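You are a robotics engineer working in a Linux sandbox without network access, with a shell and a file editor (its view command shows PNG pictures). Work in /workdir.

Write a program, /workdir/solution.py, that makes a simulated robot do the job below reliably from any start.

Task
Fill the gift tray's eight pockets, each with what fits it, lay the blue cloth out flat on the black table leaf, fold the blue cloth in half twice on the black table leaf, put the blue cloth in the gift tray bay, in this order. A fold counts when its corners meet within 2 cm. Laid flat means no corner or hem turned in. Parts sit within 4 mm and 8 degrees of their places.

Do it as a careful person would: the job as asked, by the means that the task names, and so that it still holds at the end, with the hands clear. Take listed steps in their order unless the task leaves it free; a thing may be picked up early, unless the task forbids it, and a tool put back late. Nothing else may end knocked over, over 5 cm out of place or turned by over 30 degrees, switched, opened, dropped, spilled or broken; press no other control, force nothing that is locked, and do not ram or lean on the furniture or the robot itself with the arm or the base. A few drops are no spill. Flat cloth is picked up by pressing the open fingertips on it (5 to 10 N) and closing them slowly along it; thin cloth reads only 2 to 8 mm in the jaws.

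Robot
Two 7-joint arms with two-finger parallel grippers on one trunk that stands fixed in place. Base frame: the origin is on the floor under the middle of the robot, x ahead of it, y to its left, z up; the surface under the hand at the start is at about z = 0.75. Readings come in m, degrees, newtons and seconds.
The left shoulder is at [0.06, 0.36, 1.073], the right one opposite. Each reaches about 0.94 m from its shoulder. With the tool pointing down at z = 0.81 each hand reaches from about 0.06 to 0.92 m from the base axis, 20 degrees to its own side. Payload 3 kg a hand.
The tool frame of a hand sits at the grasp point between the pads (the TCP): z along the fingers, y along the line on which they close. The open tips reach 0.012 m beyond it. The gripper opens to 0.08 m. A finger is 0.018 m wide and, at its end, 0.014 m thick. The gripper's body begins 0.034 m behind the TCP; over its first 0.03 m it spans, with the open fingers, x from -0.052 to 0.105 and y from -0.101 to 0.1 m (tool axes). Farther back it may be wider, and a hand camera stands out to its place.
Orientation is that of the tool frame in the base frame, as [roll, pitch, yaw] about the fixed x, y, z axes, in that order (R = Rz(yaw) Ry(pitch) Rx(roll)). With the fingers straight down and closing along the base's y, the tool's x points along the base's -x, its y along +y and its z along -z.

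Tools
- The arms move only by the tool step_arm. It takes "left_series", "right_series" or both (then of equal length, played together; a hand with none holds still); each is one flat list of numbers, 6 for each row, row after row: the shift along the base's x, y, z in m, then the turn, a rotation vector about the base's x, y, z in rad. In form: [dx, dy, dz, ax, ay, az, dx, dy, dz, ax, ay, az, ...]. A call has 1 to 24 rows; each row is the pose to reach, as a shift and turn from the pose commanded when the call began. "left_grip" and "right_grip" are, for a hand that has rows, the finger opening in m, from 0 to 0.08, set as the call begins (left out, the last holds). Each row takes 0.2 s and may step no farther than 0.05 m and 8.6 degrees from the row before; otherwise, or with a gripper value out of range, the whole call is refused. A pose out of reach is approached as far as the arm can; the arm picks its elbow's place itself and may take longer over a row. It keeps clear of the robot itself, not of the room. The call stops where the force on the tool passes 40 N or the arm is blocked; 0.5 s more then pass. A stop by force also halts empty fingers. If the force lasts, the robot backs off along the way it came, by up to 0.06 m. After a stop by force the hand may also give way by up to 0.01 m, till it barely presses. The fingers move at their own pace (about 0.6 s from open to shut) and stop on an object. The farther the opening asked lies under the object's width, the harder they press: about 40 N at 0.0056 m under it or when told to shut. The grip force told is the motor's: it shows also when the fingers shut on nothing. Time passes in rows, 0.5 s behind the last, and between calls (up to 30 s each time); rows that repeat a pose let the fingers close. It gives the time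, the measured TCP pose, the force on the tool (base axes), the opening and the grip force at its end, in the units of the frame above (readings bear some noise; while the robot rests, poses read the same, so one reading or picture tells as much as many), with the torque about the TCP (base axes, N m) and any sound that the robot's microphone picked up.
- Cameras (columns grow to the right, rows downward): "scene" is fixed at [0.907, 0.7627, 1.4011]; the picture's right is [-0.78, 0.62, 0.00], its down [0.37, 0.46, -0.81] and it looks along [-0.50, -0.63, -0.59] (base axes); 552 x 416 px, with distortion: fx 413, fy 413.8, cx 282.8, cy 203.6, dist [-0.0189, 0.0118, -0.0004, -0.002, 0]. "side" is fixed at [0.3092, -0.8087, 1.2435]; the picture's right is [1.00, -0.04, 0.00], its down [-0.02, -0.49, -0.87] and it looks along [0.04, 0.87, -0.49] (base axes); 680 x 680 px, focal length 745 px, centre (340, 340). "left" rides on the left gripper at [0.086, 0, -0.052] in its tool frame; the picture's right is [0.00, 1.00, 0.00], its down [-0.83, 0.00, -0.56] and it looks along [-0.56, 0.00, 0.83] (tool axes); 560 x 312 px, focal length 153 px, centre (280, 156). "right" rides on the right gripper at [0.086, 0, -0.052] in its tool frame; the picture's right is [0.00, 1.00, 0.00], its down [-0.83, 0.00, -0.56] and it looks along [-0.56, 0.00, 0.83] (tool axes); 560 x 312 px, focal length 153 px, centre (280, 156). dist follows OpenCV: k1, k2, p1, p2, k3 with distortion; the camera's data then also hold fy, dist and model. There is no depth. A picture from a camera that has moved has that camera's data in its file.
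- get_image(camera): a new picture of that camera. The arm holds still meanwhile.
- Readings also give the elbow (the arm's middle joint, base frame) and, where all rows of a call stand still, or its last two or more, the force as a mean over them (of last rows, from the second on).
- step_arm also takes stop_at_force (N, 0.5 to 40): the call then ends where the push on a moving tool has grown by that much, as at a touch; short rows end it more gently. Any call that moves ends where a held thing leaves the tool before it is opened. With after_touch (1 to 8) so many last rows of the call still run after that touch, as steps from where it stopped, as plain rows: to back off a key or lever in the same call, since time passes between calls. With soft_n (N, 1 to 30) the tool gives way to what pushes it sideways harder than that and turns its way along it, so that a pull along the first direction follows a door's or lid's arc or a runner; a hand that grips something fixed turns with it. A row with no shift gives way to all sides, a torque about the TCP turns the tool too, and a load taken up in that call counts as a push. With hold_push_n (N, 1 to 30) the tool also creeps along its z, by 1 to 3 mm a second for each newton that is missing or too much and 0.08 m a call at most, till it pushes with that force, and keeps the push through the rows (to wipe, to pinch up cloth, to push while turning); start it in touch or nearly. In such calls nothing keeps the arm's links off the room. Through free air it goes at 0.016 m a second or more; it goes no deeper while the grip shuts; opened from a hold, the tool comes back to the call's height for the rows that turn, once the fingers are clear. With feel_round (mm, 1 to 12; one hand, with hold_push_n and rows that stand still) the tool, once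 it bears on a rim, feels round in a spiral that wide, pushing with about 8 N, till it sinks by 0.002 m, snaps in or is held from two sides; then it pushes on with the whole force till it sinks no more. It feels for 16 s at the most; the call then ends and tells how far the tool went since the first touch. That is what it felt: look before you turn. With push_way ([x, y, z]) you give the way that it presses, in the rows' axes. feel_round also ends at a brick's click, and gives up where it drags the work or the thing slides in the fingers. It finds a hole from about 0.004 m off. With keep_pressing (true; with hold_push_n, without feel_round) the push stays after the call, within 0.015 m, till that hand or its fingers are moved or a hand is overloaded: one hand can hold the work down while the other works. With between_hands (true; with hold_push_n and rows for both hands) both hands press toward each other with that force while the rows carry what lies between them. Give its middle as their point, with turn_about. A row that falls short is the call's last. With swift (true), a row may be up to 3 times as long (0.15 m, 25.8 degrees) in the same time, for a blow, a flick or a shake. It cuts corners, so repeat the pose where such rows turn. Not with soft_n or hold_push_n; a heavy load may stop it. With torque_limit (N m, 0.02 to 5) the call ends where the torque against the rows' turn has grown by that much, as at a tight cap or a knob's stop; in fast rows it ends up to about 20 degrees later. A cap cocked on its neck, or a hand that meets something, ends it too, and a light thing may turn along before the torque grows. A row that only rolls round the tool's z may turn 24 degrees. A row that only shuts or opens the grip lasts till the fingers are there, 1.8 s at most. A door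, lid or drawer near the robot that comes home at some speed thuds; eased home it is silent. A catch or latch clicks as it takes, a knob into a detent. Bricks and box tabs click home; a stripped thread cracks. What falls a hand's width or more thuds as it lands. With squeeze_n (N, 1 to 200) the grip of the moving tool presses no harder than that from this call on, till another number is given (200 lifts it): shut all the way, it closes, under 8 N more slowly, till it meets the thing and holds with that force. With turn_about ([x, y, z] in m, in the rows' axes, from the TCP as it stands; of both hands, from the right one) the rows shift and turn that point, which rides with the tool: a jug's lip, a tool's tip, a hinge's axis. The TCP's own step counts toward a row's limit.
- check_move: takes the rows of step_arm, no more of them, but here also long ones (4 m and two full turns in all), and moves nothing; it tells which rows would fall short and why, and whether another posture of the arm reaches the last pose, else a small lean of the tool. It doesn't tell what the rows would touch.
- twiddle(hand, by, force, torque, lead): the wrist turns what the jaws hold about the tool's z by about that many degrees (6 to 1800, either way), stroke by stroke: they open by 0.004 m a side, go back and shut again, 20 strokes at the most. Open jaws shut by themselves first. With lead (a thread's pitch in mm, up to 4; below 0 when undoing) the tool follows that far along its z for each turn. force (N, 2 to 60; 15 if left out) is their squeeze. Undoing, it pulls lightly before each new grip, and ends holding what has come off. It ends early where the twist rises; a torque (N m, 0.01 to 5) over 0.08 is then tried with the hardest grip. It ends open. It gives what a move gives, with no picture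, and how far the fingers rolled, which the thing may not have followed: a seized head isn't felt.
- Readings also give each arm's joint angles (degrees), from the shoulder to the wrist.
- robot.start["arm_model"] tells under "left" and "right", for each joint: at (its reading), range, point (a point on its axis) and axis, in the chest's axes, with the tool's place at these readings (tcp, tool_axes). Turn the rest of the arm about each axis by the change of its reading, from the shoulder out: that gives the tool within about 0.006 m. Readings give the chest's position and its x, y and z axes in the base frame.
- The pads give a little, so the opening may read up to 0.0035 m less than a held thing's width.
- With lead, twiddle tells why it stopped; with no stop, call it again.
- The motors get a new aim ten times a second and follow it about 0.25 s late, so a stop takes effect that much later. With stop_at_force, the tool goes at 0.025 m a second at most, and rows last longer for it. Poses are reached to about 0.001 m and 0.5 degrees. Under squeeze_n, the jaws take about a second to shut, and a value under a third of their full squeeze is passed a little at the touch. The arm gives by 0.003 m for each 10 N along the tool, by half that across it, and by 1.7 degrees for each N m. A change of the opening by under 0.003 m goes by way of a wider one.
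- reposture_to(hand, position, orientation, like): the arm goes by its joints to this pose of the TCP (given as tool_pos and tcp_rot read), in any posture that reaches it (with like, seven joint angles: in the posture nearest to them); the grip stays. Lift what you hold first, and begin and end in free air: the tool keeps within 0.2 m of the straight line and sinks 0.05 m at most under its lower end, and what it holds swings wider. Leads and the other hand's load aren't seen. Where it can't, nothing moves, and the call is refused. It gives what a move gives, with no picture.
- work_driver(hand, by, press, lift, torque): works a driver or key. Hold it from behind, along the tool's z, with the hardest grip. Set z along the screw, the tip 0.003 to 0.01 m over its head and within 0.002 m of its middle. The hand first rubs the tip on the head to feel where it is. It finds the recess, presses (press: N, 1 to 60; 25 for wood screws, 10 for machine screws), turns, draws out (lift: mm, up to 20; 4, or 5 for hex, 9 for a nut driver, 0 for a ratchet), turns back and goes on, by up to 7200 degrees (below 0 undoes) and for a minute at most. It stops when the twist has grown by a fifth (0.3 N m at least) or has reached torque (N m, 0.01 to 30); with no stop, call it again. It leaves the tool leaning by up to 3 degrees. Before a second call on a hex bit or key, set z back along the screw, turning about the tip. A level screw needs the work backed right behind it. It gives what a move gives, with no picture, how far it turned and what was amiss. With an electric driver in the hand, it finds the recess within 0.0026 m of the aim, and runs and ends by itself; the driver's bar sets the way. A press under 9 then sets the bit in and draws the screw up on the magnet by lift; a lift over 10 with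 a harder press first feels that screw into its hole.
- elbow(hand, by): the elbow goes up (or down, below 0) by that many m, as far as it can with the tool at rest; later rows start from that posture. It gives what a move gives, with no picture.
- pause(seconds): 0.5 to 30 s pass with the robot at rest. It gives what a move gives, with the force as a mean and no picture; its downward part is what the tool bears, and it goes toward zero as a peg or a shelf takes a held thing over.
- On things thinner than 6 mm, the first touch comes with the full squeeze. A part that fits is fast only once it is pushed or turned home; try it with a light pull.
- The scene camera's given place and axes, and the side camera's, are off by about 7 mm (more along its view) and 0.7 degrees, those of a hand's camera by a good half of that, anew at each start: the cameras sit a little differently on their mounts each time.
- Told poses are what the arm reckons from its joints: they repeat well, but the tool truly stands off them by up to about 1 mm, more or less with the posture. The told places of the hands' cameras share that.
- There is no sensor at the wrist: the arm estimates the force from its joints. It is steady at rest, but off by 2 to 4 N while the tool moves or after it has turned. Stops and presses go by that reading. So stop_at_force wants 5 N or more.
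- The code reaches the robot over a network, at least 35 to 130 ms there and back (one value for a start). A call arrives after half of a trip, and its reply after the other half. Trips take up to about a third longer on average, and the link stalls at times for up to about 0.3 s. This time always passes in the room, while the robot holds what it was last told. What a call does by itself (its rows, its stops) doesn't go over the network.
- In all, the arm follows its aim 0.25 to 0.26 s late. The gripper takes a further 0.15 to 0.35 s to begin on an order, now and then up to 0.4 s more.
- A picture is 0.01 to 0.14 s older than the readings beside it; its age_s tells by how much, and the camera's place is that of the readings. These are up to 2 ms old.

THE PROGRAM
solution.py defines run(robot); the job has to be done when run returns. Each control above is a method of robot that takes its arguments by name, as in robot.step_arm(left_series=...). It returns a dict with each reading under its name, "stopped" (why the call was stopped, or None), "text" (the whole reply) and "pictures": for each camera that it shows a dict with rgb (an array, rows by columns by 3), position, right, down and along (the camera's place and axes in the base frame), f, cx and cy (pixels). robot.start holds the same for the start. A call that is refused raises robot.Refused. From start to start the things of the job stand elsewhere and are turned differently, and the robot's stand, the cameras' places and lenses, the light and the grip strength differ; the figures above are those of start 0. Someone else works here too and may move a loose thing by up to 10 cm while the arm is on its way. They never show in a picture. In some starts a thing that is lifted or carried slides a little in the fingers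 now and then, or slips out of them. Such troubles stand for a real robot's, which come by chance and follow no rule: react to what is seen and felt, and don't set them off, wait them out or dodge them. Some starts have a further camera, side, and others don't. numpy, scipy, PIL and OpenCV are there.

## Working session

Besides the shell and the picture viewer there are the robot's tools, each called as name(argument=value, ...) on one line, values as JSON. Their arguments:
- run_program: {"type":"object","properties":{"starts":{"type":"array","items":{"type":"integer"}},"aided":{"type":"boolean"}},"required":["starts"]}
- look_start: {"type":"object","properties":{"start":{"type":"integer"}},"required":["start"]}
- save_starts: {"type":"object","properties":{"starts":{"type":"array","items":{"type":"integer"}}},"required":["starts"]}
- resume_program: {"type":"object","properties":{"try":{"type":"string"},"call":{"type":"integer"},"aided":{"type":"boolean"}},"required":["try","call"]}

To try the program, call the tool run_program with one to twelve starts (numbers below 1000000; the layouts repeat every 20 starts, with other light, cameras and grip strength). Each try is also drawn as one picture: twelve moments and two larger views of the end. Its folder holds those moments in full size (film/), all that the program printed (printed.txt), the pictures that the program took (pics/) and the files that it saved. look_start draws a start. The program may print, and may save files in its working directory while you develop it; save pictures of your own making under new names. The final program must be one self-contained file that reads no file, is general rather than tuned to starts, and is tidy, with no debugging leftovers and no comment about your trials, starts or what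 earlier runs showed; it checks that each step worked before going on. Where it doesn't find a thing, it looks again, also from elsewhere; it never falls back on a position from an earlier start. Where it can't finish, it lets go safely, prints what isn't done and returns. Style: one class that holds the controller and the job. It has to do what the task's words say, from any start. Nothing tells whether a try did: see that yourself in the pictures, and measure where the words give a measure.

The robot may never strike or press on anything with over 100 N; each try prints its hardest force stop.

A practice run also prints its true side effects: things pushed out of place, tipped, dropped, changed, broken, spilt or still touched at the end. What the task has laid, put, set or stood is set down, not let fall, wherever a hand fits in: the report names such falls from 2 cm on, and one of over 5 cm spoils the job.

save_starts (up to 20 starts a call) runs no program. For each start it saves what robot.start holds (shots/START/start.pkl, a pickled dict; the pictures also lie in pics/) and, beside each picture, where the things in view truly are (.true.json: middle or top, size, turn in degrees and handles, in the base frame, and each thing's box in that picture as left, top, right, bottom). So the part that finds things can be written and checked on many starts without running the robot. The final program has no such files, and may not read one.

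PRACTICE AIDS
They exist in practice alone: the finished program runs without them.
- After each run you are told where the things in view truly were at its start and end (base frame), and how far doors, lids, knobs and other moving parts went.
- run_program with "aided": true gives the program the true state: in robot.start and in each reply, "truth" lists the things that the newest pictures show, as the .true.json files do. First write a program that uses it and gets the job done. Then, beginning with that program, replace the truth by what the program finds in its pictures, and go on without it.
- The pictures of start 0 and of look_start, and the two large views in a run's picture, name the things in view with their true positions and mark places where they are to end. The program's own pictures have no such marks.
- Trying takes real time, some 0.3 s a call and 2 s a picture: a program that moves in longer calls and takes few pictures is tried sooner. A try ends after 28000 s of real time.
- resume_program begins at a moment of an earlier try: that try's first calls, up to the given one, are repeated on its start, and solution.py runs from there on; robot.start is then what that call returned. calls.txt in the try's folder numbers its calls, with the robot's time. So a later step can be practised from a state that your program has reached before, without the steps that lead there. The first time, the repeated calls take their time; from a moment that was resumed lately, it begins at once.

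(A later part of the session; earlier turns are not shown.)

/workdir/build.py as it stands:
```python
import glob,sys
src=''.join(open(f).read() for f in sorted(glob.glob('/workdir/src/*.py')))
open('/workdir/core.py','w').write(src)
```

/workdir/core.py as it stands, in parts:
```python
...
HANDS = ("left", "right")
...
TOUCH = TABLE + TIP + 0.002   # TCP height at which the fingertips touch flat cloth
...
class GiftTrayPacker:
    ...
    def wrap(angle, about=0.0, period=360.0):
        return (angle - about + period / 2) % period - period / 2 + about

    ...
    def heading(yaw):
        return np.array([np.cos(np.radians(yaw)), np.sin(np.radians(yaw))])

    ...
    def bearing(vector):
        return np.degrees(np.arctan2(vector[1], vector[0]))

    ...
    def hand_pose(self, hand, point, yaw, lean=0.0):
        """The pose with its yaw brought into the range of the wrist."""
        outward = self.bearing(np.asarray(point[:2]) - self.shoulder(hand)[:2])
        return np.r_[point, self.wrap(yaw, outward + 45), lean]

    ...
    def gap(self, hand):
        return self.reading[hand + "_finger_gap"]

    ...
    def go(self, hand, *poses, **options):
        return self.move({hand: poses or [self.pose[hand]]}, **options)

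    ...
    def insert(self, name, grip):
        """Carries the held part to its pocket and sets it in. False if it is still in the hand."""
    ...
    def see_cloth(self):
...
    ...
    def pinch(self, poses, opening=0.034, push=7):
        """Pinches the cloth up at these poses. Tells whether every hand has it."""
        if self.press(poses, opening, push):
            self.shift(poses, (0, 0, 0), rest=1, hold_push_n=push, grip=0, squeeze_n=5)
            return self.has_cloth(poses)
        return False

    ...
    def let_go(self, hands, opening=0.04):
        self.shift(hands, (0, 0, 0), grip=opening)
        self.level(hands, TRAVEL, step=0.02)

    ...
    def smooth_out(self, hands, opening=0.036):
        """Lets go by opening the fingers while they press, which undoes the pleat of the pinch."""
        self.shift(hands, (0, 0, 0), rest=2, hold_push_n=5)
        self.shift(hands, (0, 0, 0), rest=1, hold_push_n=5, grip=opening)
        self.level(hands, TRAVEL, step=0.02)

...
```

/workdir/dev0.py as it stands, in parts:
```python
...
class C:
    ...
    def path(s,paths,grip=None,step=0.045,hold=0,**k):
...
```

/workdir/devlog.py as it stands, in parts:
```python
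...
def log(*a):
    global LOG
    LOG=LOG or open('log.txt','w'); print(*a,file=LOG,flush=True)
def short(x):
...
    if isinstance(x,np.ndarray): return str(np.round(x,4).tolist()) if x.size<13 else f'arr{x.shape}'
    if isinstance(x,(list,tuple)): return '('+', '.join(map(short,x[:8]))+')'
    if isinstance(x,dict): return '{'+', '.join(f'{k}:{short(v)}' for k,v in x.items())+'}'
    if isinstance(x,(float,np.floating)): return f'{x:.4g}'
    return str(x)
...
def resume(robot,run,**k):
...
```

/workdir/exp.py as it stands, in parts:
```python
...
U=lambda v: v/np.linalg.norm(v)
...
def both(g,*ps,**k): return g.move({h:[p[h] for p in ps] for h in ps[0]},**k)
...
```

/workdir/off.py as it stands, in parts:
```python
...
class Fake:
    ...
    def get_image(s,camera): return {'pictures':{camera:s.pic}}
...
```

```bash
cd /workdir && cat src/e_find.py src/f_parts.py
```

```text
    # ------------------------------------------------------------------ finding things

    def spot_leaf(self, views):
        """The middle of the black leaf."""
        spots = self.grid((0.5, 0), (0.76, 1.8), 0.004)
        dark = np.where(spots[..., 1] > 0, *(self.chart(view, self.bare(view), spots, TABLE, 0.5) for view in views))
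        out = self.outside(self.grid((0, 0), LEAF + 0.06, 0.004), np.zeros(2), LEAF)
        score = self.contrast(dark, (out < 0) & (out > -0.03), out > 0)
        return spots.reshape(-1, 2)[score.argmax()] if score.max() > 0.25 else None

    def spot_tray(self, view, near=None):
        """The tray's pose from one picture: anywhere on the leaf, or close to the pose near."""
        if near is None:
            spots, yaws, least = self.grid((self.leaf[0], view.place[1]), (0.6, 1.1), 0.004), range(-180, 180, 4), 0.8
        else:
            spots, yaws, least = self.grid(near[:2], (0.44, 0.44), 0.004), [near[3]], 0.3
        foam, blue = (self.chart(view, self.likeness(view, colour), spots, TABLE + FOAM_TOP)
                      for colour in (FOAM_COLOUR, TRAY_COLOUR))
        window, best = self.grid((0, 0), (0.38, 0.38), 0.004), (least, None)
        for yaw in yaws:
            out = self.outside(window, np.zeros(2), TRAY, yaw)
            bay = window @ self.heading(yaw + 90) > FOAM_Y[1]
            ring = (out > 0.002) & (out < 0.02)
            score = self.contrast(foam, (out < -0.002) & ~bay, ring | (out < 0) & bay)
            score += self.contrast(blue, (out < 0) & bay, ring | (out < 0) & ~bay)
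            if score.max() > best[0]:
                best = score.max(), np.r_[spots.reshape(-1, 2)[score.argmax()], TABLE, yaw, 0]
        return None if best[1] is None else self.fit_tray([view], best[1], reaches=(4, 3, 2))[0]

    def spot_part(self, name, view, centre, size):
        """The likeliest pose of the part within that area, and a score from 0 to 1."""
        part, spots = PARTS[name], self.grid(centre, size, 0.002)
        z = TABLE + 0.9 * part.body[2]
        chart = self.chart(view, self.likeness(view, part.colour), spots, z)
        chart = cv2.morphologyEx(chart, cv2.MORPH_CLOSE, np.ones((5, 5), np.uint8))
        window, best = self.grid((0, 0), (0.1, 0.1), 0.002), (-1, None)
        for yaw in np.arange(0, 360 / part.turns, 7.5) if part.turns else [0]:
            if part.turns:
                out = self.outside(window, np.zeros(2), part.body, yaw)
            else:
                out = np.linalg.norm(window, axis=2) - part.body[0] / 2
            score = self.contrast(chart, out < 0, (out > 0.002) & (out < 0.01))
            if name == "screw vial":
                score -= self.near_bottle(view, spots, z)
            if score.max() > best[0]:
                best = score.max(), np.r_[spots.reshape(-1, 2)[score.argmax()], TABLE, yaw, 0]
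        return best[1], best[0]

    def near_bottle(self, view, spots, z):
        """A penalty for grey things that join the bottle: its cap looks much like the vial."""
        bottle = self.chart(view, self.likeness(view, PARTS["cleaner bottle"].colour), spots, z) > 0.5
        return 0.4 * ndimage.binary_dilation(ndimage.binary_opening(bottle, iterations=2), np.ones((3, 3)), 9)

    def point_nose(self, name, pose, view):
        """The pose, turned round if the part's nose is at the other end."""
        if not PARTS[name].nose:
            return pose
        (length, _, height), (reach, thick) = PARTS[name].body, PARTS[name].nose
        xs, z = length / 2 + reach * np.linspace(0.3, 0.85, 12), [(height + thick) / 2]
        aside = thick / 2 + np.linspace(0.003, 0.007, 7)
        strips = np.array([self.box(xs, ys, z) for ys in (thick * np.linspace(-0.3, 0.3, 7), aside, -aside)])

        def stands_out(turn):
            pixels = self.project(view, self.to_base(pose + [0, 0, 0, turn, 0], strips)).astype(np.float32)
            on, *beside = np.median(cv2.remap(view.rgb, pixels, None, cv2.INTER_LINEAR), axis=1)
            coloured = max(0, np.ptp(on) - 0.3 * on.max())
            if name == "lens brush":
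                step = min(abs((on - off).mean()) + 3 * np.ptp(on - off) for off in beside)
                return step - 2 * max(0, on.max() - 1.7) - 3 * coloured
            return min(abs((on - off).mean()) for off in beside) - 3 * coloured

        turn = max((0, 180), key=lambda end: max(stands_out(end + error) for error in range(-6, 7)))
        return pose + [0, 0, 0, turn, 0]

    def find_leaf_and_tray(self):
        for x, height in ((0.5, 0.45), (0.4, 0.5), (0.6, 0.4)):
            self.travel({hand: self.lookout(hand, (x, 0.3 * SIDE[hand]), height) for hand in HANDS}, grip=0.08)
            views = [self.look(hand) for hand in HANDS]
            self.leaf = self.spot_leaf(views)
            if self.leaf is not None:
                self.tray = self.spot_tray(views[1])
                return self.find_tray()
        raise RuntimeError("the black table leaf was not found")

    def find_tray(self):
        """Looks for the tray from above where it was, then from elsewhere."""
        spots = [(self.leaf[0], y) for y in (-0.35, -0.1, -0.55, 0.15)]
        for spot in spots if self.tray is None else [self.tray[:2]] + spots:
            self.travel({"right": self.lookout("right", spot, 0.28)})
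            pose = self.spot_tray(self.look("right"))
            if pose is not None:
                self.tray = pose
                return
        raise RuntimeError("the gift tray was not found")

    def calibrate_right(self):
        """Learns how the right camera sits on its mount from views of the foam from all round."""
        for _ in range(3):
            middle, views = self.to_base(self.tray, [0, np.mean(FOAM_Y), 0])[:2], []
            for yaw, aside, z in ((0, 0.1, 0.11), (-75, 0, 0.08), (0, -0.1, 0.11), (105, 0, 0.08)):
                spot = middle + 0.03 * self.heading(yaw) + [0, aside]
                point = self.in_reach("right", spot)
                lean = 20 * (yaw == 0 and np.linalg.norm(point - spot) > 0.005)
                self.go("right", self.hand_pose("right", np.r_[point, TABLE + z], yaw, lean), rest=1)
                views.append(self.look("right"))
            seeds = [self.spot_tray(view, self.tray) for view in views]
            if all(seed is not None for seed in seeds):
                pose, share = self.fit_tray(views, self.tray, reaches=(3, 3, 2), seeds=seeds,
                                            mount_play=[0.5] * 3 + [0.005] * 3)
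                if share > 0.7:
                    self.tray = pose
                    return
            self.mount["right"] = np.zeros(6)
            self.find_tray()
        raise RuntimeError("the pockets could not be measured")

    def calibrate_left(self, name, pose):
        """Learns the left camera's offset on its mount from two opposite views of a part."""
        views = []
        for yaw in (-90, 90):
            self.travel({"left": self.lookout("left", pose, 0.18, yaw)})
            views.append(self.look("left"))
        seeds = [self.spot_part(name, view, pose[:2], (0.12, 0.12))[0] for view in views]
        seeds = [np.r_[seed[:3], self.wrap(seed[3], pose[3], 360 / (PARTS[name].turns or 360)), 0] for seed in seeds]
        _, share = self.fit_part(name, views, pose, seeds=seeds, mount_play=[0, 0, 0, 0.005, 0.005, 0.003])
        if share < 0.6:
            self.mount["left"] = np.zeros(6)

    def survey(self, attempt=0):
        """Looks over the whole leaf with both hands and notes where each part seems to be."""
        x, height = self.leaf[0] + (0, 0.06, -0.06)[attempt % 3], (0.34, 0.3, 0.38)[attempt % 3]
        best = dict.fromkeys(PARTS, (None, 0.3))
        for ys in ((0.16, -0.36), (0.44, -0.1)):
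            self.travel({hand: self.lookout(hand, (x, y + self.leaf[1]), height) for hand, y in zip(HANDS, ys)}, grip=0.08)
            for view, name in product([self.look(hand) for hand in HANDS], PARTS):
                found = self.spot_part(name, view, (self.leaf[0] + 0.04, view.place[1]), (0.46, 0.48))
                best[name] = max(best[name], found, key=lambda candidate: candidate[1])
        self.seen = {name: pose for name, (pose, _) in best.items() if pose is not None}

    # ------------------------------------------------------------------ the parts

    def seat(self, name, turn=0.0):
        """The pose of the part's body in its pocket, turned by that much against the tray."""
        part = PARTS[name]
        spot = part.pocket - self.heading(turn) * (part.nose or (0,))[0] / 2
        return np.r_[self.to_base(self.tray, np.r_[spot, TRAY_FLOOR]), self.tray[3] + turn, 0]

    def holding_pose(self, hand, name, pose, grip):
        """Where the hand is when it holds the part, lying at that pose, by its top."""
        z = pose[2] + PARTS[name].body[2] - GRIP_DEPTH + self.heading(abs(grip.lean)) @ (TIP, 0.005)
        return self.hand_pose(hand, np.r_[pose[:2], z], pose[3] + grip.turn, grip.lean)

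    def grip_strain(self, hand, name, pose, grip):
        held = self.holding_pose(hand, name, pose, grip)
        return max(self.strain(hand, held), self.strain(hand, held + HOVER))

    def clutter(self, name, pose, view):
        """The spots round a part where the fingers would meet the cloth or another part."""
        spots = self.grid(pose[:2], (0.14, 0.14), 0.002)
        colours = [CLOTH_COLOUR] + [part.colour for other, part in PARTS.items() if other != name]
        chart = self.chart(view, np.max([self.likeness(view, colour) for colour in colours], 0), spots, TABLE + 0.015)
        return spots[(chart > 0.6) & (self.outside(spots, pose, PARTS[name].body, pose[3]) > 0.002)]

    def grips(self, hand, name, pose, clutter):
        """The ways in which that hand can pick the part up, each with a cost."""
        part = PARTS[name]
        for turn, lean in product(range(0, 360, 180 if part.nose else 90 if part.turns else 15), LEANS):
            grip = Record(hand=hand, turn=turn, lean=lean, width=part.body[1 - turn // 90 % 2])
            strain = self.grip_strain(hand, name, pose, grip)
            if strain < 1:
                yaw = pose[3] + turn
                crowd = np.clip(0.004 - self.outside(clutter, pose, (0.018, grip.width + 0.042), yaw), 0, 0.008).sum()
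                palm = self.to_base(np.r_[pose[:3], yaw, 0], self.box((-0.06, 0.03), (-0.1, 0.1), (0,)))
                beyond = max(0, palm[:, 0].max() - self.leaf[0] - LEAF[0] / 2 - 0.03)
                grip.cost = 4 * strain + abs(lean) / 10 + 20 * crowd + 60 * beyond + abs(self.wrap(yaw, 20) - 20) / 400
                grip.cost += sum(0.7 for failed in self.failed if failed[:2] == (name, hand) and abs(self.wrap(failed[2] - yaw)) < 40)
                yield grip

    def seats(self, name, grip):
        """The turns against the tray with which the right hand can set the part in, each after its cost."""
        part = PARTS[name]
        for jaws, half in product(part.jaws, (0, 180)):
            turn = (jaws + half - grip.turn) % 360
            strain = self.grip_strain("right", name, self.seat(name, turn), grip)
            if strain < 1 and (not part.turns or turn % (360 // part.turns) == 0):
                yield 4 * strain + 0.3 * (jaws != part.jaws[0]) + 2 * bool(part.nose and turn), turn

    def plan_grip(self, name, pose, clutter):
        """The best grip: one that takes the part to its pocket, or one that first moves it to a better spot."""
        least = min((cost + abs(lean) / 10 for turn, lean in product(range(0, 360, 90), LEANS)
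                     for cost, _ in self.seats(name, Record(turn=turn, lean=lean))), default=0)
        plans = []
        for hand in HANDS:
            for grip in self.grips(hand, name, pose, clutter):
                ways = [(least + 1.2, None)] + (list(self.seats(name, grip)) if hand == "right" else [])
                plans += [Record(**{**vars(grip), "cost": grip.cost + cost, "seat": turn}) for cost, turn in ways]
        direct = [plan for plan in plans if plan.seat is not None and self.moved.count(name) > 1]
        return min(direct or plans, key=lambda plan: plan.cost, default=None)

    def inspect(self, name, hand, yaw):
        """Looks down on where the part was seen. Returns its pose and the view, or None."""
        self.make_room(hand)
        for _ in range(3):
            self.travel({hand: self.lookout(hand, self.seen[name], 0.18, yaw)}, grip=0.08, rest=1)
            view = self.look(hand)
            pose, score = self.spot_part(name, view, self.seen[name][:2], (0.3, 0.3))
            if score < 0.5:
                break
            moved = np.linalg.norm(pose[:2] - self.seen[name][:2])
            self.seen[name] = pose
            if moved < 0.03:
                pose = self.point_nose(name, self.fit_part(name, [view], pose)[0], view)
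                return pose, view
        del self.seen[name]
        return None

    def pick(self, name):
        """Picks the part up. Returns the grip, or None if the hand is still empty."""
        grip, view = self.plan_grip(name, self.seen[name], np.zeros((0, 2))), None
        for _ in range(2):
            if grip and (view is None or view.hand != grip.hand):
                found = self.inspect(name, grip.hand, np.clip(self.wrap(self.seen[name][3] + grip.turn), -45, 90))
                if not found:
                    return None
                pose, view = found
                if grip.hand == "left" and not self.mount["left"].any():
                    self.calibrate_left(name, pose)
                    pose = self.fit_part(name, [view], pose, reaches=(7, 4, 2))[0]
                grip = self.plan_grip(name, pose, self.clutter(name, pose, view))
        if not grip or view.hand != grip.hand:
            del self.seen[name]
            return None
        above = self.holding_pose(grip.hand, name, pose, grip) + HOVER
        if self.travel({grip.hand: above}, grip=grip.width + 0.014, rest=1):
            pose = self.measure(name, pose, [view, self.look(grip.hand)])
            if pose is not None and self.close_on(name, pose, grip):
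                return grip
        self.failed.append((name, grip.hand, above[3]))
        return None

    def measure(self, name, pose, views):
        """The part's exact pose from a view from above and a slanting one; None if they disagree."""
        on_leaf, share = self.fit_part(name, views, self.at_height(pose, TABLE + 0.001))
        if share < 0.7:
            seeds = [pose, np.r_[self.spot_part(name, views[1], pose[:2], (0.14, 0.14))[0][:3], pose[3:]]]
            raised, better = self.fit_part(name, views, pose, (0.01, 0.01, 0.03, 10, 15), seeds=seeds, reaches=(6, 4, 3, 2))
            if better > 0.6 and TABLE + 0.002 < raised[2] < TABLE + 0.035:
                return raised
        return self.at_height(on_leaf, TABLE) if share > 0.55 else None

    def close_on(self, name, pose, grip):
        """Goes down on the part, shuts the fingers, notes how it lies between them, and lifts."""
        hand, held = grip.hand, self.holding_pose(grip.hand, name, pose, grip)
        held[3] = self.wrap(held[3], self.pose[hand][3])
        if self.lower(hand, held + HOVER / 3) and self.lower(hand, held, step=0.005, stop_at_force=9):
            self.go(hand, grip=0, squeeze_n=200)
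            grip.pose, grip.tool = pose, np.r_[self.measured(hand)[0], self.pose[hand][3:]]
            grip.sight = self.sight(name, grip, self.look(hand))
            if grip.sight is not None and abs(grip.sight) < 0.005:
                return self.go(hand, held + HOVER / 2, step=0.007) or self.go(hand, held + HOVER)
            self.go(hand, grip=grip.width + 0.014)
        self.go(hand, self.at_height(self.pose[hand], TRAVEL))
        return False

    def carried(self, grip):
        """The pose of the held part if it has not slid."""
        now = np.r_[self.measured(grip.hand)[0], self.pose[grip.hand][3:]]
        return np.r_[self.to_base(now, self.to_own(grip.tool, grip.pose[:3]) * [1, 0, 1]), now[3] - grip.turn, 0]

    def sight(self, name, grip, view):
        """How far the held part seems shifted from where it should be; None if it is gone."""
        if abs(self.gap(grip.hand) + 0.0015 - grip.width) > 0.003:
            return None
        expected = self.carried(grip)
        pose, share = self.fit_part(name, [view], expected, (0.005, 0.005, 0, 0, 0), reaches=(7, 4, 2.5))
        return (pose - expected)[:2] @ self.heading(self.pose[grip.hand][3]) if share > 0.4 else None

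    def holds(self, name, grip, view):
        """Whether the part is still in the fingers the way it was gripped."""
        sight = self.sight(name, grip, view)
        return sight is not None and abs(sight - grip.sight) < 0.003

    def free_spot(self, hand):
        """A bare spot on the leaf that both hands reach."""
        self.travel({hand: np.r_[self.in_reach(hand, np.array([self.leaf[0], 0.12])), TABLE + 0.22, 0, self.pose[hand][4]]})
        view, spots = self.look(hand), self.grid((self.leaf[0], 0.1), (0.4, 0.8), 0.004)
        room = 0.004 * ndimage.distance_transform_edt(self.chart(view, self.bare(view), spots, TABLE) > 0.5)
        far = np.max([np.linalg.norm(spots - self.shoulder(h)[:2], axis=2) for h in HANDS], 0)
        score = np.minimum(room, 0.075) - 0.05 * far - np.maximum(far - 0.73, 0)
        return spots.reshape(-1, 2)[score.argmax()]

    def set_down(self, name, grip):
        """Sets the held part on a bare spot, turned so that the right hand can pack it from there."""
        hand, spot = grip.hand, self.free_spot(grip.hand)
        poses = [np.r_[spot, TABLE, self.tray[3] + turn, 0] for turn in (0, 180, 90, 270)]
        pose = min(poses, key=lambda at: round(self.grip_strain(hand, name, at, grip), 1))
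        held = self.holding_pose(hand, name, pose, grip)
        self.travel({hand: held + HOVER / 2})
        self.go(hand, held - HOVER / 40, step=0.004, stop_at_force=6)
        self.go(hand, grip=grip.width + 0.014)
        self.go(hand, self.at_height(self.pose[hand], TRAVEL))
        self.seen[name] = pose
        self.moved.append(name)

    def insert(self, name, grip):
        """Carries the held part to its pocket and sets it in. False if it is still in the hand."""
        hand = grip.hand
        for _ in range(3):
            held = self.holding_pose(hand, name, self.seat(name, grip.seat), grip)
            if not self.travel({hand: held + HOVER}, rest=1):
                return False
            view = self.look(hand)
            if not self.holds(name, grip, view):
                return False
            pose, share = self.fit_tray([view], self.tray, self.solids(name, self.carried(grip)), reaches=(4, 2))
            if share > 0.65:
                self.tray = pose
                break
            self.find_tray()
        else:
            return False
        goal = self.holding_pose(hand, name, self.seat(name, grip.seat), grip)
        goal[3] = self.wrap(goal[3], held[3])
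        goal[:2] -= self.carried(grip)[:2] - self.measured(hand)[0][:2]
        if not self.sink(name, goal):
            return False
        self.go(hand, grip=grip.width + 0.006)
        self.go(hand, self.pose[hand] + HOVER / 2, held + HOVER, rest=1)
        return True

    def sink(self, name, goal):
        """Lowers the held part into its pocket, feeling round for it if the part lands on the rim."""
        hand, over = "right", goal[2] + FOAM_TOP - TRAY_FLOOR + 0.003
        tips = self.heading(abs(goal[4])) @ (TIP, 0.009) + 0.0012
        lowest = max(goal[2], TABLE + tips + (FOAM_TOP if PARTS[name].nose else TRAY_RIM))
        for shift in ((0, 0), (2, 0), (-2, 0), (0, 1.5), (0, -1.5), (4, 0), (-4, 0), (2, 1.5), (-2, -1.5)):
            if not self.settle(hand, np.r_[self.to_base(goal, np.r_[shift, 0] / 1000)[:2], over, goal[3:]]):
                return False
            for _ in range(2):
                self.lower(hand, self.at_height(self.pose[hand], lowest), step=0.002, stop_at_force=6)
                if self.measured(hand)[0][2] < lowest + 0.0012:
                    return True
            if self.measured(hand)[0][2] < goal[2] + 0.004 and not PARTS[name].nose:
                return True
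            self.go(hand, self.at_height(self.pose[hand], over))
        return False

    def seated(self, name, view):
        """Whether the view from above shows the part in its pocket."""
        part = PARTS[name]
        for turn in (0, 180) if part.nose else (0,):
            seat = self.seat(name, turn)
            pose, share = self.fit_part(name, [view], seat, (0.005, 0.005, 0, 5, 0), FOAM_TOP - TRAY_FLOOR, reaches=(2,))
            patch, z = self.grid(seat[:2], (0.016, 0.016), 0.002), seat[2] + part.body[2]
            colour = self.likeness(view, part.colour)
            if name in ("hook box", "screw vial"):
                colour = self.likeness(view, ((90, 375), (0, 0.45), (1.2, 2)))
            if (share > 0.5 and self.chart(view, colour, patch, z).mean() > 0.3
                    and np.linalg.norm((pose - seat)[:2]) < 0.0035 and abs(pose[3] - seat[3]) < 6
                    and self.point_nose(name, seat, view)[3] == seat[3]):
                return True
        return False

    def check_pockets(self, names):
        """Looks down on the foam and notes which of these parts sit in their pockets."""
        self.make_room("right")
        doubted = set(names)
        self.packed |= doubted
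        for attempt in range(3):
            spot = np.multiply(PARTS[min(doubted)].pocket, attempt > 0) + [0, np.mean(FOAM_Y) * (attempt == 0)]
            self.travel({"right": self.lookout("right", self.to_base(self.tray, np.r_[spot, 0]), 0.165 + 0.01 * attempt)}, rest=1)
            view = self.look("right")
            pose = self.spot_tray(view, self.tray)
            if pose is None or self.fit_tray([view], pose, reaches=(2,))[1] < 0.55:
                self.find_tray()
                continue
            self.tray = pose
            doubted = {name for name in doubted if not self.seated(name, view)}
            if not doubted:
                break
        self.packed -= doubted

    def pack(self, name):
        """One try at bringing the part nearer to its pocket or into it."""
        grip = self.pick(name)
        if not grip:
            return
        del self.seen[name]
        if grip.seat is not None and self.insert(name, grip):
            self.check_pockets([name])
        elif self.gap(grip.hand) > 0.008:
            self.set_down(name, grip)

    def fill_pockets(self):
        surveys = 0
        for name in PARTS:
            for _ in range(8):
                if name not in self.seen:
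                    self.survey(surveys)
                    surveys += 1
                if name in self.seen:
                    self.pack(name)
                if name in self.packed:
                    break
```

```bash
cd /workdir && cat src/g_cloth_see.py src/h_cloth.py src/z_run.py; echo ------; cat devlog.py; echo ------; cat exp.py; echo ------; cat solution.py; echo -----; cat sol_full.py; echo -----; cat cs.py; echo ----; cat cv.py ed.py
```

```text
    # ------------------------------------------------------------------ seeing the cloth

    def cloth_mask(self, view, spots, z=TABLE + 0.002):
        """The spots that the cloth covers on the leaf, as the view shows it."""
        blue = self.chart(view, view.rgb[..., 2] - view.rgb[..., 0], spots, z)
        sure = self.chart(view, self.likeness(view, CLOTH_COLOUR), spots, z) > 0.5
        tray = self.to_base(self.tray, self.box(*np.outer(TRAY / 2 + 0.002, (-1, 1)), (0, TRAY_RIM)))
        free = self.chart(view, self.shade(view, [tray]), spots, z) < 0.5
        sure &= free & (self.outside(spots, self.leaf, LEAF) < 0)
        if not sure.any():
            return sure
        blobs, count = ndimage.label(ndimage.binary_opening(free & (blue > 0.45 * np.median(blue[sure])), iterations=2))
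        largest = np.bincount(blobs[sure], minlength=count + 2)[1:].argmax() + 1
        return ndimage.binary_fill_holes(blobs == largest)

    def trace(self, mask, spots):
        """The shape in a map of 1 mm cells: its area, middle, outline (anticlockwise) and sharp tips."""
        contour = max(cv2.findContours(mask.astype(np.uint8), cv2.RETR_EXTERNAL, cv2.CHAIN_APPROX_NONE)[0], key=len)
        ring = ndimage.gaussian_filter1d(spots[contour[:, 0, 1], contour[:, 0, 0]], 1, axis=0, mode="wrap")
        outline = self.along(ring, 0.001)[0]
        return Record(mask=mask, spots=spots, area=mask.sum() * 1e-6, middle=spots[mask].mean(0),
                      outline=outline, tips=self.tips(outline))

    def tips(self, outline):
        """The points of an outline that may be corners, each with how blunt and crooked it is."""
        ahead, behind = np.roll(outline, -14, 0) - outline, np.roll(outline, 14, 0) - outline
        angles = (self.bearing(behind.T) - self.bearing(ahead.T)) % 360
        tips = []
        for index in np.flatnonzero((angles < 135) & (angles == ndimage.minimum_filter1d(angles, 29, mode="wrap"))):
            arms = [outline.take(index + way * np.arange(5, 27), 0, mode="wrap") for way in (1, -1)]
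            lines = [np.polyfit(np.arange(len(arm)), arm, 1) for arm in arms]
            ways = [slope / np.linalg.norm(slope) for slope, _ in lines]
            angle = (self.bearing(ways[1]) - self.bearing(ways[0])) % 360
            if 25 < angle < 135:
                place = lines[0][1] + ways[0] * np.linalg.solve(np.c_[ways[0], -ways[1]], lines[1][1] - lines[0][1])[0]
                blunt = np.linalg.norm(outline - place, axis=1).min()
                crooked = sum(np.std(arm @ [-way[1], way[0]]) for arm, way in zip(arms, ways))
                inward = self.bearing(ways[0] + ways[1])
                radius = blunt / (1 / np.sin(np.radians(angle / 2)) - 1)
                faults = (angle - 92) / 10, (78 - angle) / 20, (radius - 0.007) / 0.003, (crooked - 0.0005) / 0.0004
                tips.append(Record(index=index, place=place + max(0, blunt - 0.002) * self.heading(inward), angle=angle,
                                   inward=inward, doubt=np.maximum(faults, 0).sum()))
        return tips

    def see_cloth(self):
        """Looks down on the cloth, searching the leaf for it if need be, and returns its shape."""
        self.make_room("right")
        places = [self.cloth_at] + [self.leaf + [0, y] for y in (0, 0.3, -0.3)]
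        for _ in range(7):
            if not places:
                break
            place = places.pop(0)
            self.travel({"right": self.lookout("right", place, 0.32)}, grip=0.08, rest=1)
            spots = self.grid((self.leaf[0], place[1]), (0.5, 0.8), 0.001)
            mask = self.cloth_mask(self.look("right"), spots)
            if mask.sum() > 4000:
                cloth = self.trace(mask, spots)
                self.cloth_at = cloth.middle
                if np.linalg.norm(cloth.middle - place) < 0.06:
                    return cloth
                places.insert(0, cloth.middle)
        raise RuntimeError("the blue cloth was not found")

    # ------------------------------------------------------------------ handling the cloth

    def shift(self, hands, *shifts, **options):
        """Moves the hands together through these shifts (x, y, z), each from where they stand now."""
        return self.move({hand: [self.pose[hand] + np.r_[shift, 0, 0] for shift in shifts] for hand in hands}, **options)

    def level(self, hands, z, **options):
        return self.move({hand: [self.at_height(self.pose[hand], z)] for hand in hands}, **options)

    def press(self, poses, opening, push):
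        """Sets the fingertips on the cloth at these poses and presses them down."""
        if not (self.travel({hand: self.at_height(pose, TOUCH + 0.06) for hand, pose in poses.items()}, grip=opening)
                and self.level(poses, TOUCH + 0.005, step=0.02)):
            return False
        return self.shift(poses, (0, 0, 0), rest=3, hold_push_n=push)

    def pinch(self, poses, opening=0.034, push=7):
        """Pinches the cloth up at these poses. Tells whether every hand has it."""
        if self.press(poses, opening, push):
            self.shift(poses, (0, 0, 0), rest=1, hold_push_n=push, grip=0, squeeze_n=5)
            return self.has_cloth(poses)
        return False

    def has_cloth(self, hands):
        return all(self.gap(hand) > 0.0007 for hand in hands)

    def let_go(self, hands, opening=0.04):
        self.shift(hands, (0, 0, 0), grip=opening)
        self.level(hands, TRAVEL, step=0.02)

    def corner_pose(self, hand, tip, way):
        """The pinch at a corner whose held hem runs on anticlockwise (way 1) or clockwise (-1)."""
        hem = tip.inward - 45 * way
        spot = tip.place + HEM_INSET * self.heading(hem) + EDGE_INSET * self.heading(hem + 90 * way)
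        spot = spot + max(0, 85 - tip.angle) * 0.0003 * self.heading(tip.inward)
        poses = [self.hand_pose(hand, np.r_[spot, TOUCH], yaw) for yaw in (hem, hem + 180)]
        pose = min(poses, key=lambda at: abs(at[3] + 80 * SIDE[hand]) + 200 * self.strain(hand, at))
        return pose, self.wrap(hem, pose[3] + 90) - pose[3]

    def take_corners(self, cloth, left, right, way):
        """Takes a corner in each hand. The left one is drawn aside first, to make room for the right arm."""
        pose, twist = self.corner_pose("left", left, way)
        self.make_room("left")
        if not self.pinch({"left": pose}):
            return None
        line = np.clip(self.wrap(self.bearing(left.place - right.place), 70), 45, 85)
        spot = right.place + (CLOTH - 0.035) * self.heading(line)
        spot[0] = min(spot[0], self.leaf[0] + 0.12)
        self.go("left", self.at_height(pose, TOUCH + 0.02), np.r_[spot, TOUCH + 0.04, np.clip(pose[3], -125, -55), 0], step=0.02)
        above = self.at_height(self.corner_pose("right", right, -way)[0], TRAVEL)
        self.travel({"right": above}, grip=0.08, rest=1)
        spots = self.grid(right.place, (0.2, 0.2), 0.001)
        mask = self.cloth_mask(self.look("right"), spots)
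        tips = [tip for tip in (self.trace(mask, spots).tips if mask.sum() > 500 else [])
                if np.linalg.norm(tip.place - right.place) < 0.05 and abs(self.wrap(tip.inward - right.inward)) < 50]
        if not tips:
            return None
        pose, other = self.corner_pose("right", min(tips, key=lambda tip: np.linalg.norm(tip.place - right.place)), -way)
        return {"left": twist, "right": other} if self.pinch({"right": pose}) else None

    def abreast(self, y, *points, span=CLOTH - 2 * HEM_INSET - 0.002):
        """Ways for both hands, back to back on either side of y, through these points (x, z)."""
        return {hand: [np.array([x, y + SIDE[hand] * span / 2, z, -90 * SIDE[hand], 0]) for x, z in points] for hand in HANDS}

    def smooth_out(self, hands, opening=0.036):
        """Lets go by opening the fingers while they press, which undoes the pleat of the pinch."""
        self.shift(hands, (0, 0, 0), rest=2, hold_push_n=5)
        self.shift(hands, (0, 0, 0), rest=1, hold_push_n=5, grip=opening)
        self.level(hands, TRAVEL, step=0.02)

    def drape(self, way):
        """Lifts the cloth by its hem and draws it down onto the leaf, hem first, along x (way 1) or against it."""
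        start, end = self.leaf[0] - 0.015 - 0.155 * way, self.spot[0] + 0.085 * way
        self.level(HANDS, TRAVEL, step=0.03)
        if not (self.move(self.abreast(self.spot[1], (start, TABLE + 0.27)), step=0.03, rest=3) and self.has_cloth(HANDS)):
            return False
        points = (start, TABLE + 0.235), (end - 0.03 * way, TOUCH + 0.02), (end, TOUCH + 0.014), (end, TOUCH + 0.003)
        if not self.move(self.abreast(self.spot[1], *points), step=0.025):
            return False
        self.smooth_out(HANDS)
        self.cloth_at = self.spot
        return True

    def run(self):
        self.find_leaf_and_tray()
        self.calibrate_right()
        self.fill_pockets()


def run(robot):
    GiftTrayPacker(robot).run()
------
import pickle, time, numpy as np, functools, traceback
import core
from core import *
np.set_printoptions(precision=4,suppress=True,linewidth=200)
LOG=None
def log(*a):
    global LOG
    LOG=LOG or open('log.txt','w'); print(*a,file=LOG,flush=True)
def short(x):
    if isinstance(x,Record): return f'v{x.n}' if hasattr(x,'rgb') else 'cloth' if hasattr(x,'outline') else '{'+', '.join(f'{k}={short(v)}' for k,v in vars(x).items())+'}'
    if isinstance(x,np.ndarray): return str(np.round(x,4).tolist()) if x.size<13 else f'arr{x.shape}'
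    if isinstance(x,(list,tuple)): return '('+', '.join(map(short,x[:8]))+')'
    if isinstance(x,dict): return '{'+', '.join(f'{k}:{short(v)}' for k,v in x.items())+'}'
    if isinstance(x,(float,np.floating)): return f'{x:.4g}'
    return str(x)
class Spy:
    def __init__(s,r): s.r=r; s.n=0; s.calls=0; s.last={}; s.T={t['name']:t for t in r.start.get('truth',[])}; s.g=None; s.Refused=r.Refused; s.start=r.start
    def __getattr__(s,k):
        f=getattr(s.r,k)
        def call(**a):
            r=f(**a); s.calls+=1
            if k=='get_image':
                s.T.update({t['name']:t for t in r.get('truth',[])})
                pickle.dump({**r,'last':s.last,'state':s.g and {k:v for k,v in vars(s.g).items() if k in('mount','leaf','tray','packed','pose','spot')}},open(f'p{s.n:03d}.pkl','wb')); s.n+=1
            elif 'left_tool_pos' in r:
                s.last={k:v for k,v in r.items() if k not in('truth','text','pictures')}
                hs=[h for h in HANDS if h+'_series' in a or a.get('hand')==h]
                log('      .',s.calls,r['clock'],*[f"{h[0]} {r[h+'_tool_pos']} F{r[h+'_force']} g{r[h+'_finger_gap']}" for h in hs],{k:v for k,v in a.items() if 'series' not in k} or '',('STOP '+str(r['stopped'])) if r['stopped'] else '',{k:v for k,v in r.items() if not k.startswith(('left','right','chest')) and k not in('text','truth','pictures','clock','stopped')} or '')
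            return r
        return call
QUIET='wrap heading bearing axes tool_turn to_base to_own at_height box shoulder hand_pose strain measured gap move send go travel settle in_reach lookout park make_room look camera project shade likeness bare grid chart outside contrast body nose solids along part_outline tray_outline find_edges fit near_bottle seat holding_pose grip_strain clutter grips carried run unit'.split()
def make(robot,quiet=()):
    spy=Spy(robot); g=GiftTrayPacker(spy); spy.g=g; g.depth=0
    look=g.look
    def lk(h): v=look(h); v.n=spy.n-1; return v
    g.look=lk
    def wrapf(k,f):
        def w(*a,**kw):
            g.depth+=1
            try: r=f(*a,**kw)
            finally: g.depth-=1
            if not(k=='spot_part' and r[1]<0.3): log(' '*g.depth+k,short(a),'->',short(r),f'@{spy.calls}')
            return r
        return w
    for k in dir(GiftTrayPacker):
        if k[0]!='_' and k not in QUIET and k not in quiet: setattr(g,k,wrapf(k,getattr(g,k)))
    return g
def resume(robot,run,**k):
    import glob
    g=make(robot,quiet='shift level tips trace cloth_mask has_cloth'.split()); f=sorted(glob.glob(f'/workdir/runs/{run}*/p[0-9]*.pkl'))[-1]; d=pickle.load(open(f,'rb')); st=d['state']
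    for key in('mount','leaf','tray'): setattr(g,key,st[key])
    g.packed=set(PARTS); g.cloth_at=g.leaf.copy()
    for h in HANDS:
        p,R=g.measured(h); y,l,_=Rotation.from_matrix(R.as_matrix()*[-1,1,-1]).as_euler('ZYX',degrees=True); g.pose[h]=g.hand_pose(h,p,y,l)
    see=g.see_cloth
    def sc(label=''):
        c=see(); t=g.robot.T.get('blue cloth')
        if t:
            q=np.array(t['own_corners']); c.Q=q[:,:2]
            log('SEE',g.robot.n-1,label,f'@{g.robot.calls}',t['lies_open'],round(c.area/.0576,3),'top',round((t['top_z']-.75)*1e3),'sides',(np.linalg.norm(q-np.roll(q,-1,0),axis=1)*1e3).round().astype(int),'diag',(np.linalg.norm(q[:2]-q[2:],axis=1)*1e3).round().astype(int),'z',((q[:,2]-.75)*1e3).round().astype(int),'tips',*[f"{np.linalg.norm(c.Q-p.place,axis=1).argmin() if np.linalg.norm(c.Q-p.place,axis=1).min()<.01 else '-'}:{p.doubt:.1f}" for p in c.tips])
        return c
    g.see_cloth=sc
    return g
------
from devlog import *
U=lambda v: v/np.linalg.norm(v)
def edge_poses(g,a,b,m,along=.013,inset=.023):
    e=U(b-a); n=np.array([-e[1],e[0]]); n*=np.sign(n@(m-a))
    return {'right':g.hand_pose('right',np.r_[a+e*along+n*inset,TOUCH],g.bearing(e)),'left':g.hand_pose('left',np.r_[b-e*along+n*inset,TOUCH],g.bearing(-e))}
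def tip_pose(g,h,tip,other,along=.013,inset=.023):
    yaw=min((tip.inward+45,tip.inward-45),key=lambda y:abs(g.wrap(y-g.bearing(other-tip.place))))
    return g.hand_pose(h,np.r_[tip.place+along*g.heading(yaw)+inset*g.heading(2*tip.inward-yaw),TOUCH],yaw)
def pair(x,y,z,w): return {'right':np.r_[x,y-w/2,z,90,0],'left':np.r_[x,y+w/2,z,-90,0]}
def both(g,*ps,**k): return g.move({h:[p[h] for p in ps] for h in ps[0]},**k)
def unpinch(g,hs,op=.036,f=5):
    g.shift(hs,(0,0,0),rest=2,hold_push_n=f); g.shift(hs,(0,0,0),rest=1,hold_push_n=f,grip=op); g.level(hs,TRAVEL,step=.02)
def lay(g,spot,w=.212,un=True):
    x0=g.leaf[0]-.17; x1=spot[0]+.097-.017; y=spot[1]
    g.level(HANDS,.86,step=.03); both(g,pair(x0,y,1.02,w),step=.03,rest=3); g.robot.get_image(camera='scene')
    both(g,pair(x0,y,.985,w),pair(x1-.03,y,.785,w),pair(x1,y,.778,w),pair(x1,y,.767,w),step=.025)
    unpinch(g,HANDS) if un else g.let_go(HANDS)
    g.cloth_at=spot
def stretch(g,a,b,L,inset=.03,f=5):
    if a[1]>b[1]: a,b=b,a
    e=U(b-a); d=(L-np.linalg.norm(b-a))/2
    P={'right':g.hand_pose('right',np.r_[a+e*inset,TOUCH],70),'left':g.hand_pose('left',np.r_[b-e*inset,TOUCH],-70)}
    ok=g.press(P,.004,f)
    ok2=g.move({h:[g.pose[h]+np.r_[e*d*SIDE[h],0,0,0]] for h in HANDS},step=.003,hold_push_n=f); g.level(HANDS,TRAVEL,step=.02); log('NOTE stretch',round(d*2e3),ok,ok2)
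def far(c): q=c.Q[np.argsort(c.Q[:,0])[2:]]; return q[np.argsort(q[:,1])]
def near_tip(c,q): return min(c.tips,key=lambda t:np.linalg.norm(t.place-q))
------
import sys; sys.path.insert(0,'/workdir')
from exp import *
def run(robot):
    g=resume(robot,'022'); c=g.see_cloth('0'); g.spot=np.array([g.leaf[0]-.02,0.02])
    a,b,way=near_tip(c,c.Q[2]),near_tip(c,c.Q[3]),-1
    for k in range(2):
        assert g.take_corners(c,b,a,way) and g.drape(-way); c=g.see_cloth('lay')
        if c.area>.04:
          for i in (0,1,0,1)[:4]:
            stretch(g,c.Q[i],c.Q[i+2],.342); c=g.see_cloth('diag')
        q=c.Q[np.argsort(c.Q[:,0])[:2]]; a,b=[near_tip(c,p) for p in q[np.argsort(q[:,1])]]; way=1
-----
import sys; sys.path.insert(0,'/workdir')
from devlog import *
def run(robot):
    t=time.time(); g=make(robot)
    try: g.run()
    except Exception: log(traceback.format_exc()); print('EXC')
    print(len(g.packed),round(time.time()-t),g.robot.calls)
-----
import sys
from cv import *
d=sorted(glob.glob('runs/*'))[-1] if sys.argv[1]=='l' else glob.glob(f'runs/{sys.argv[1]}*')[0]
ims=[]; L=open(d+'/log.txt').read().split('\n')
S=[l for l in L if l.startswith('SEE')]; S=eval('S['+sys.argv[2]+']') if len(sys.argv)>2 else S
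for l in L:
    if l in S:
        print(l[4:]); i=int(l.split()[1]); g,v=restore(d[5:],i); ims.append(draw(g,v,' '.join(l.split()[1:3])))
    elif l.startswith(('NOTE','Trace','  File','Runtime','Refused')) or 'Error' in l: print(l[:200])
grid(ims,min(6,len(ims)))
----
from off import *
def draw(g,v,label,size=(.3,.36),cell=.0013,c=None):
    t=v.T['blue cloth']; sp=g.grid(t['centre'][:2],size,cell)
    px=g.project(v,np.dstack([sp,np.full(sp.shape[:2],.752)])).astype(np.float32); im=cv2.remap(v.raw,px,None,cv2.INTER_CUBIC)
    P=lambda p: tuple(((np.array(p[:2])-sp[0,0])/cell).round().astype(int)[::-1].tolist())
    for k,q in enumerate(t['own_corners']): q=P(q); cv2.circle(im,q,1,(255,0,0),-1); cv2.putText(im,str(k),(q[0]+3,q[1]+4),0,.4,(255,60,60),1)
    if c:
        for tip in c.tips: cv2.circle(im,P(tip.place),4,(0,255,0),1)
    cv2.putText(im,f"{label} {t['lies_open']} z{(t['top_z']-.75)*1000:.0f}",(2,12),0,.45,(255,255,0),1); return im
import glob
def rep(a,b,n=1):
    hits=[f for f in glob.glob('/workdir/src/*.py') if a in open(f).read()]
    assert len(hits)==1,(a,hits); s=open(hits[0]).read(); assert s.count(a)==n,(a,s.count(a)); open(hits[0],'w').write(s.replace(a,b))
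def method(name,text):
    import re
    for f in glob.glob('/workdir/src/*.py'):
        s=open(f).read(); m=re.search(r'^(    @staticmethod\n)?    def '+name+r'\(.*?(?=^    (?:def |@|# -)|^def |\Z)',s,re.S|re.M)
        if m:
            open(f,'w').write(s[:m.start()]+(text.strip('\n')+'\n\n' if text else '')+s[m.end():]); return
    raise KeyError(name)
```

```bash
cd /workdir && ls runs | tail -12; ls runs/028*/ | head -30; grep -n SEE runs/028*/log.txt; head -3 runs/028*/calls.txt; grep -c . runs/028*/calls.txt; grep get_image runs/028*/calls.txt | tail -16; cat off.py; cat sh.py; cat su.py
```

```text
023_start46
023_start59
024_start20
024_start30
024_start37
024_start41
024_start46
024_start59
025_start32
026_start32
027_start32
028_start32
calls.txt
film
film.png
log.txt
p000.pkl
p001.pkl
p002.pkl
p003.pkl
p004.pkl
p005.pkl
p006.pkl
p007.pkl
p008.pkl
p009.pkl
p010.pkl
p011.pkl
p012.pkl
pics
printed.txt
solution.py
5:SEE 0 0 @4 0.34 0.38 top 52 sides [114  83 196 123] diag [197 136] z [1 2 1 1] tips 2:0.1 3:0.1 0:0.0
38:SEE 2 lay @25 0.96 1.054 top 11 sides [243 231 246 239] diag [342 336] z [1 3 1 1] tips 1:0.0 2:1.8 3:1.1 0:0.1
49:SEE 3 diag @33 0.96 1.05 top 10 sides [243 232 245 239] diag [342 336] z [1 3 1 1] tips 1:0.0 2:1.3 3:1.2 0:0.4
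60:SEE 4 diag @41 0.97 1.059 top 8 sides [244 234 246 243] diag [343 341] z [1 3 1 1] tips 1:0.5 2:1.4 3:0.7 0:0.0
71:SEE 5 diag @49 0.97 1.062 top 8 sides [244 236 246 243] diag [344 341] z [1 3 1 1] tips 1:0.0 2:1.3 3:1.0 0:0.0
82:SEE 6 diag @57 0.97 1.062 top 8 sides [244 236 245 243] diag [344 340] z [1 3 1 1] tips 1:0.2 2:1.0 3:0.6 0:0.0
115:SEE 8 lay @78 0.87 0.946 top 12 sides [242 187 244 183] diag [307 304] z [1 1 1 1] tips 1:1.2 -:0.5 -:0.6 0:2.0
126:SEE 9 diag @86 0.83 0.892 top 8 sides [238 188 241 187] diag [319 289] z [1 1 1 1] tips 1:0.9 -:0.4 -:0.8 0:0.6
137:SEE 10 diag @94 0.81 0.883 top 7 sides [236 182 240 188] diag [287 316] z [1 1 1 1] tips 1:0.5 -:0.7 -:0.8 0:0.2
148:SEE 11 diag @102 0.82 0.898 top 7 sides [239 187 241 187] diag [316 293] z [1 1 1 1] tips 1:0.5 -:0.3 -:0.6 0:1.6
159:SEE 12 diag @110 0.86 0.924 top 7 sides [240 187 243 191] diag [296 317] z [1 1 1 1] tips 1:0.5 -:0.8 -:0.5 0:1.4
1 1.1 s pause
2 2.9 s step_arm
3 3.0 s get_image
389
271 413.2 s get_image
273 417.5 s get_image
279 423.5 s get_image
283 429.9 s get_image
291 451.1 s get_image
304 481.1 s get_image
312 502.5 s get_image
320 524.5 s get_image
328 545.8 s get_image
336 567.2 s get_image
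344 587.9 s get_image
357 620.7 s get_image
365 643.4 s get_image
373 666.6 s get_image
381 689.4 s get_image
389 712.5 s get_image
import build
from tools_a import *
from core import *
np.set_printoptions(precision=4,suppress=True,linewidth=200)
class Fake:
    def pause(s,**k): return s.last
    def get_image(s,camera): return {'pictures':{camera:s.pic}}
def make(run):
    f=Fake(); f.last=load(run,0)[3]; return GiftTrayPacker(f)
def view(g,run,i):
    n,p,T,l=load(run,i); g.robot.pic=p; g.reading=l; v=g.look(n); v.T=T; v.raw=p['rgb']; return v
def tpose(t):
    n=t['name']; p=np.r_[t['centre'][:2],t['foot_top_z'][0],t['yaw'],0]
    if n in PARTS and PARTS[n].nose: p[:2]-=GiftTrayPacker.heading(p[3])*PARTS[n].nose[0]/2
    return p
def err(n,p,t):
    d=p-tpose(t); k=1 if n not in PARTS or PARTS[n].nose else PARTS[n].turns
    return np.r_[d[:3]*1000,GiftTrayPacker.wrap(d[3],0,360/k) if k else 0].round(1)
def restore(run,i):
    run=glob.glob(f'runs/{run}*')[0][5:]; g=make(run); st=pickle.load(open(f'runs/{run}/p{i:03d}.pkl','rb'))['state']; vars(g).update(st); return g,view(g,run,i)
def crop(v,u,w=140,h=140,k=3): return cv2.resize(cv2.getRectSubPix(v.raw,(w,h),tuple(map(float,u))),None,fx=k,fy=k,interpolation=cv2.INTER_CUBIC)
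import sys
from off import *
ims=[]
for a in sys.argv[1:]:
    run,ids=a.split(':')
    for i in eval(f'np.r_[{ids.replace("-",":")}]'):
        g,v=restore(run,i); im=v.raw.copy(); cv2.putText(im,f'{run}:{i}',(3,305),0,0.5,(255,255,0),1); ims.append(im)
grid(ims,min(3,len(ims)))
import sys,glob,re
for d in sorted(glob.glob(f'runs/{sys.argv[1]}*')):
    L=open(d+'/log.txt').read().split('\n'); o=[]
    for l in L:
        m=re.match(r'\s*(\w+) \((\w+)?.*-> (.*) @(\d+)$',l)
        if m:
            k,n,r,c=m.groups()
            if k in('seated','holds','close_on','insert') and r=='False' or k in('pick','inspect') and r=='None': o.append(f'{k}:{n}@{c}')
            if k in('survey','set_down','find_tray'): o.append(f'{k[:5]}@{c}')
        elif 'STOP' in l: o.append('STOP@'+l.split()[1])
        elif 'feel_round' in l: o.append('feel@'+l.split()[1])
        elif 'Error' in l or 'Refused' in l: o.append(l[:150])
    print(d[5:],' '.join(o))
```

```bash
cd /workdir && cat >> exp.py <<'EOF'
def snap(g,label,cam='scene'):
    g.robot.get_image(camera=cam); t=g.robot.T['blue cloth']; q=np.array(t['own_corners'])
    log('NOTE snap',g.robot.n-1,label,f'@{g.robot.calls}','gaps',[round(g.gap(h)*1e3,1) for h in HANDS],'corners',((q-[0,0,.75])*1e3).round().astype(int).tolist())
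def fold1(g,c,op=.036,inset=.02,way=1,un=False):
    q=c.Q[np.argsort(c.Q[:,1])]; a,b=q[:2].mean(0),q[2:].mean(0); e=U(b-a); n=np.array([e[1],-e[0]])*way
    P={'right':g.hand_pose('right',np.r_[a+e*inset,TOUCH],g.bearing(e)),'left':g.hand_pose('left',np.r_[b-e*inset,TOUCH],g.bearing(-e))}
    ok=g.pinch(P,op); log('NOTE pinch',ok,g.gap('left'),g.gap('right'))
    W=lambda s,z:{h:np.r_[P[h][:2]+n*s,z,P[h][3:]] for h in HANDS}
    both(g,W(0,TOUCH+.03),W(-.03,TOUCH+.09),W(-.08,TOUCH+.14),step=.02,rest=3); snap(g,'hang1')
    both(g,W(-.08,TOUCH+.115),W(.03,TOUCH+.018),W(.05,TOUCH+.012),W(.05,TOUCH+.003),step=.015)
    g.smooth_out(HANDS) if un else g.let_go(HANDS,.02)
def rect(g,c):
    (x,y),(w,l),a=cv2.minAreaRect((c.outline*1000).astype(np.float32))
    if w>l: w,l,a=l,w,a+90
    r=Record(m=np.array([x,y])/1e3,w=w/1e3,l=l/1e3,yaw=g.wrap(a,0,180)); log('NOTE rect',short(r)); return r
def fold2(g,c,op=.07,f=10,way=1,off=0):
    r=rect(g,c); h='right'; n=g.heading(r.yaw+90)*way
    P=g.hand_pose(h,np.r_[r.m+off*g.heading(r.yaw),TOUCH],r.yaw)
    ok=g.pinch({h:P},op,f); log('NOTE pinch',ok,g.gap(h))
    W=lambda s,z:np.r_[P[:2]+n*s,z,P[3:]]
    g.go(h,W(0,TOUCH+.03),W(-.02,TOUCH+.08),W(-.07,TOUCH+.13),step=.015,rest=3); snap(g,'hang2')
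    g.go(h,W(-.07,TOUCH+.1),W(.02,TOUCH+.018),W(.04,TOUCH+.012),W(.04,TOUCH+.005),step=.015); snap(g,'laid2')
    g.let_go([h],.03); return W(.04,TOUCH)
EOF
cat > solution.py <<'EOF'
import sys; sys.path.insert(0,'/workdir')
from exp import *
def run(robot):
    g=resume(robot,'022'); c=g.see_cloth('0')
    fold1(g,c); c=g.see_cloth('f1'); snap(g,'f1')
    P=fold2(g,c); c=g.see_cloth('f2'); snap(g,'f2'); rect(g,c)
EOF
python3 build.py; cat tools_a.py | head -40
```

```text
import pickle, json, glob, numpy as np, cv2
def truth(s):
    T={}
    for f in glob.glob(f'shots/{s}/pics/*.true.json'):
        for t in json.load(open(f))['things']: T[t['name']]=t
    return T
def start(s): return pickle.load(open(f'shots/{s}/start.pkl','rb'))
def project(p,P):
    P=np.asarray(P,float); d=P-np.array(p['position'])
    x=d@np.array(p['right']); y=d@np.array(p['down']); z=d@np.array(p['along'])
    x=x/z;y=y/z
    if 'dist' in p and p['dist'] is not None:
        k1,k2,p1,p2,k3=p['dist']; r=x*x+y*y; k=1+k1*r+k2*r*r+k3*r**3
        x,y=x*k+2*p1*x*y+p2*(r+2*x*x), y*k+p1*(r+2*y*y)+2*p2*x*y
    return np.stack([p['f']*x+p['cx'],p.get('fy',p['f'])*y+p['cy']],-1)
def rect(p,c,yaw,w,h,z,res=0.001):
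    u,v=np.meshgrid(np.arange(-w/2,w/2,res),np.arange(h/2,-h/2,-res))
    a=np.radians(yaw); X=c[0]+u*np.cos(a)-v*np.sin(a); Y=c[1]+u*np.sin(a)+v*np.cos(a)
    q=project(p,np.stack([X,Y,X*0+z],-1)).astype(np.float32)-0.5
    return cv2.remap(p['rgb'],q[...,0],q[...,1],cv2.INTER_CUBIC)
def load(run,i):
    r=pickle.load(open(glob.glob(f'runs/{run}/p{i:03d}.pkl')[0],'rb')); (n,p),=r['pictures'].items()
    return n,p,{t['name']:t for t in r.get('truth',[])},r.get('last')
def grid(ims,n,name='tmp/a.png'):
    ims=list(ims)
    while len(ims)%n: ims.append(ims[0]*0)
    cv2.imwrite(name,np.vstack([np.hstack(ims[i:i+n]) for i in range(0,len(ims),n)])[...,::-1])
S21=[21,22,23,24,25,26,28,29,33,34,38,39]
```

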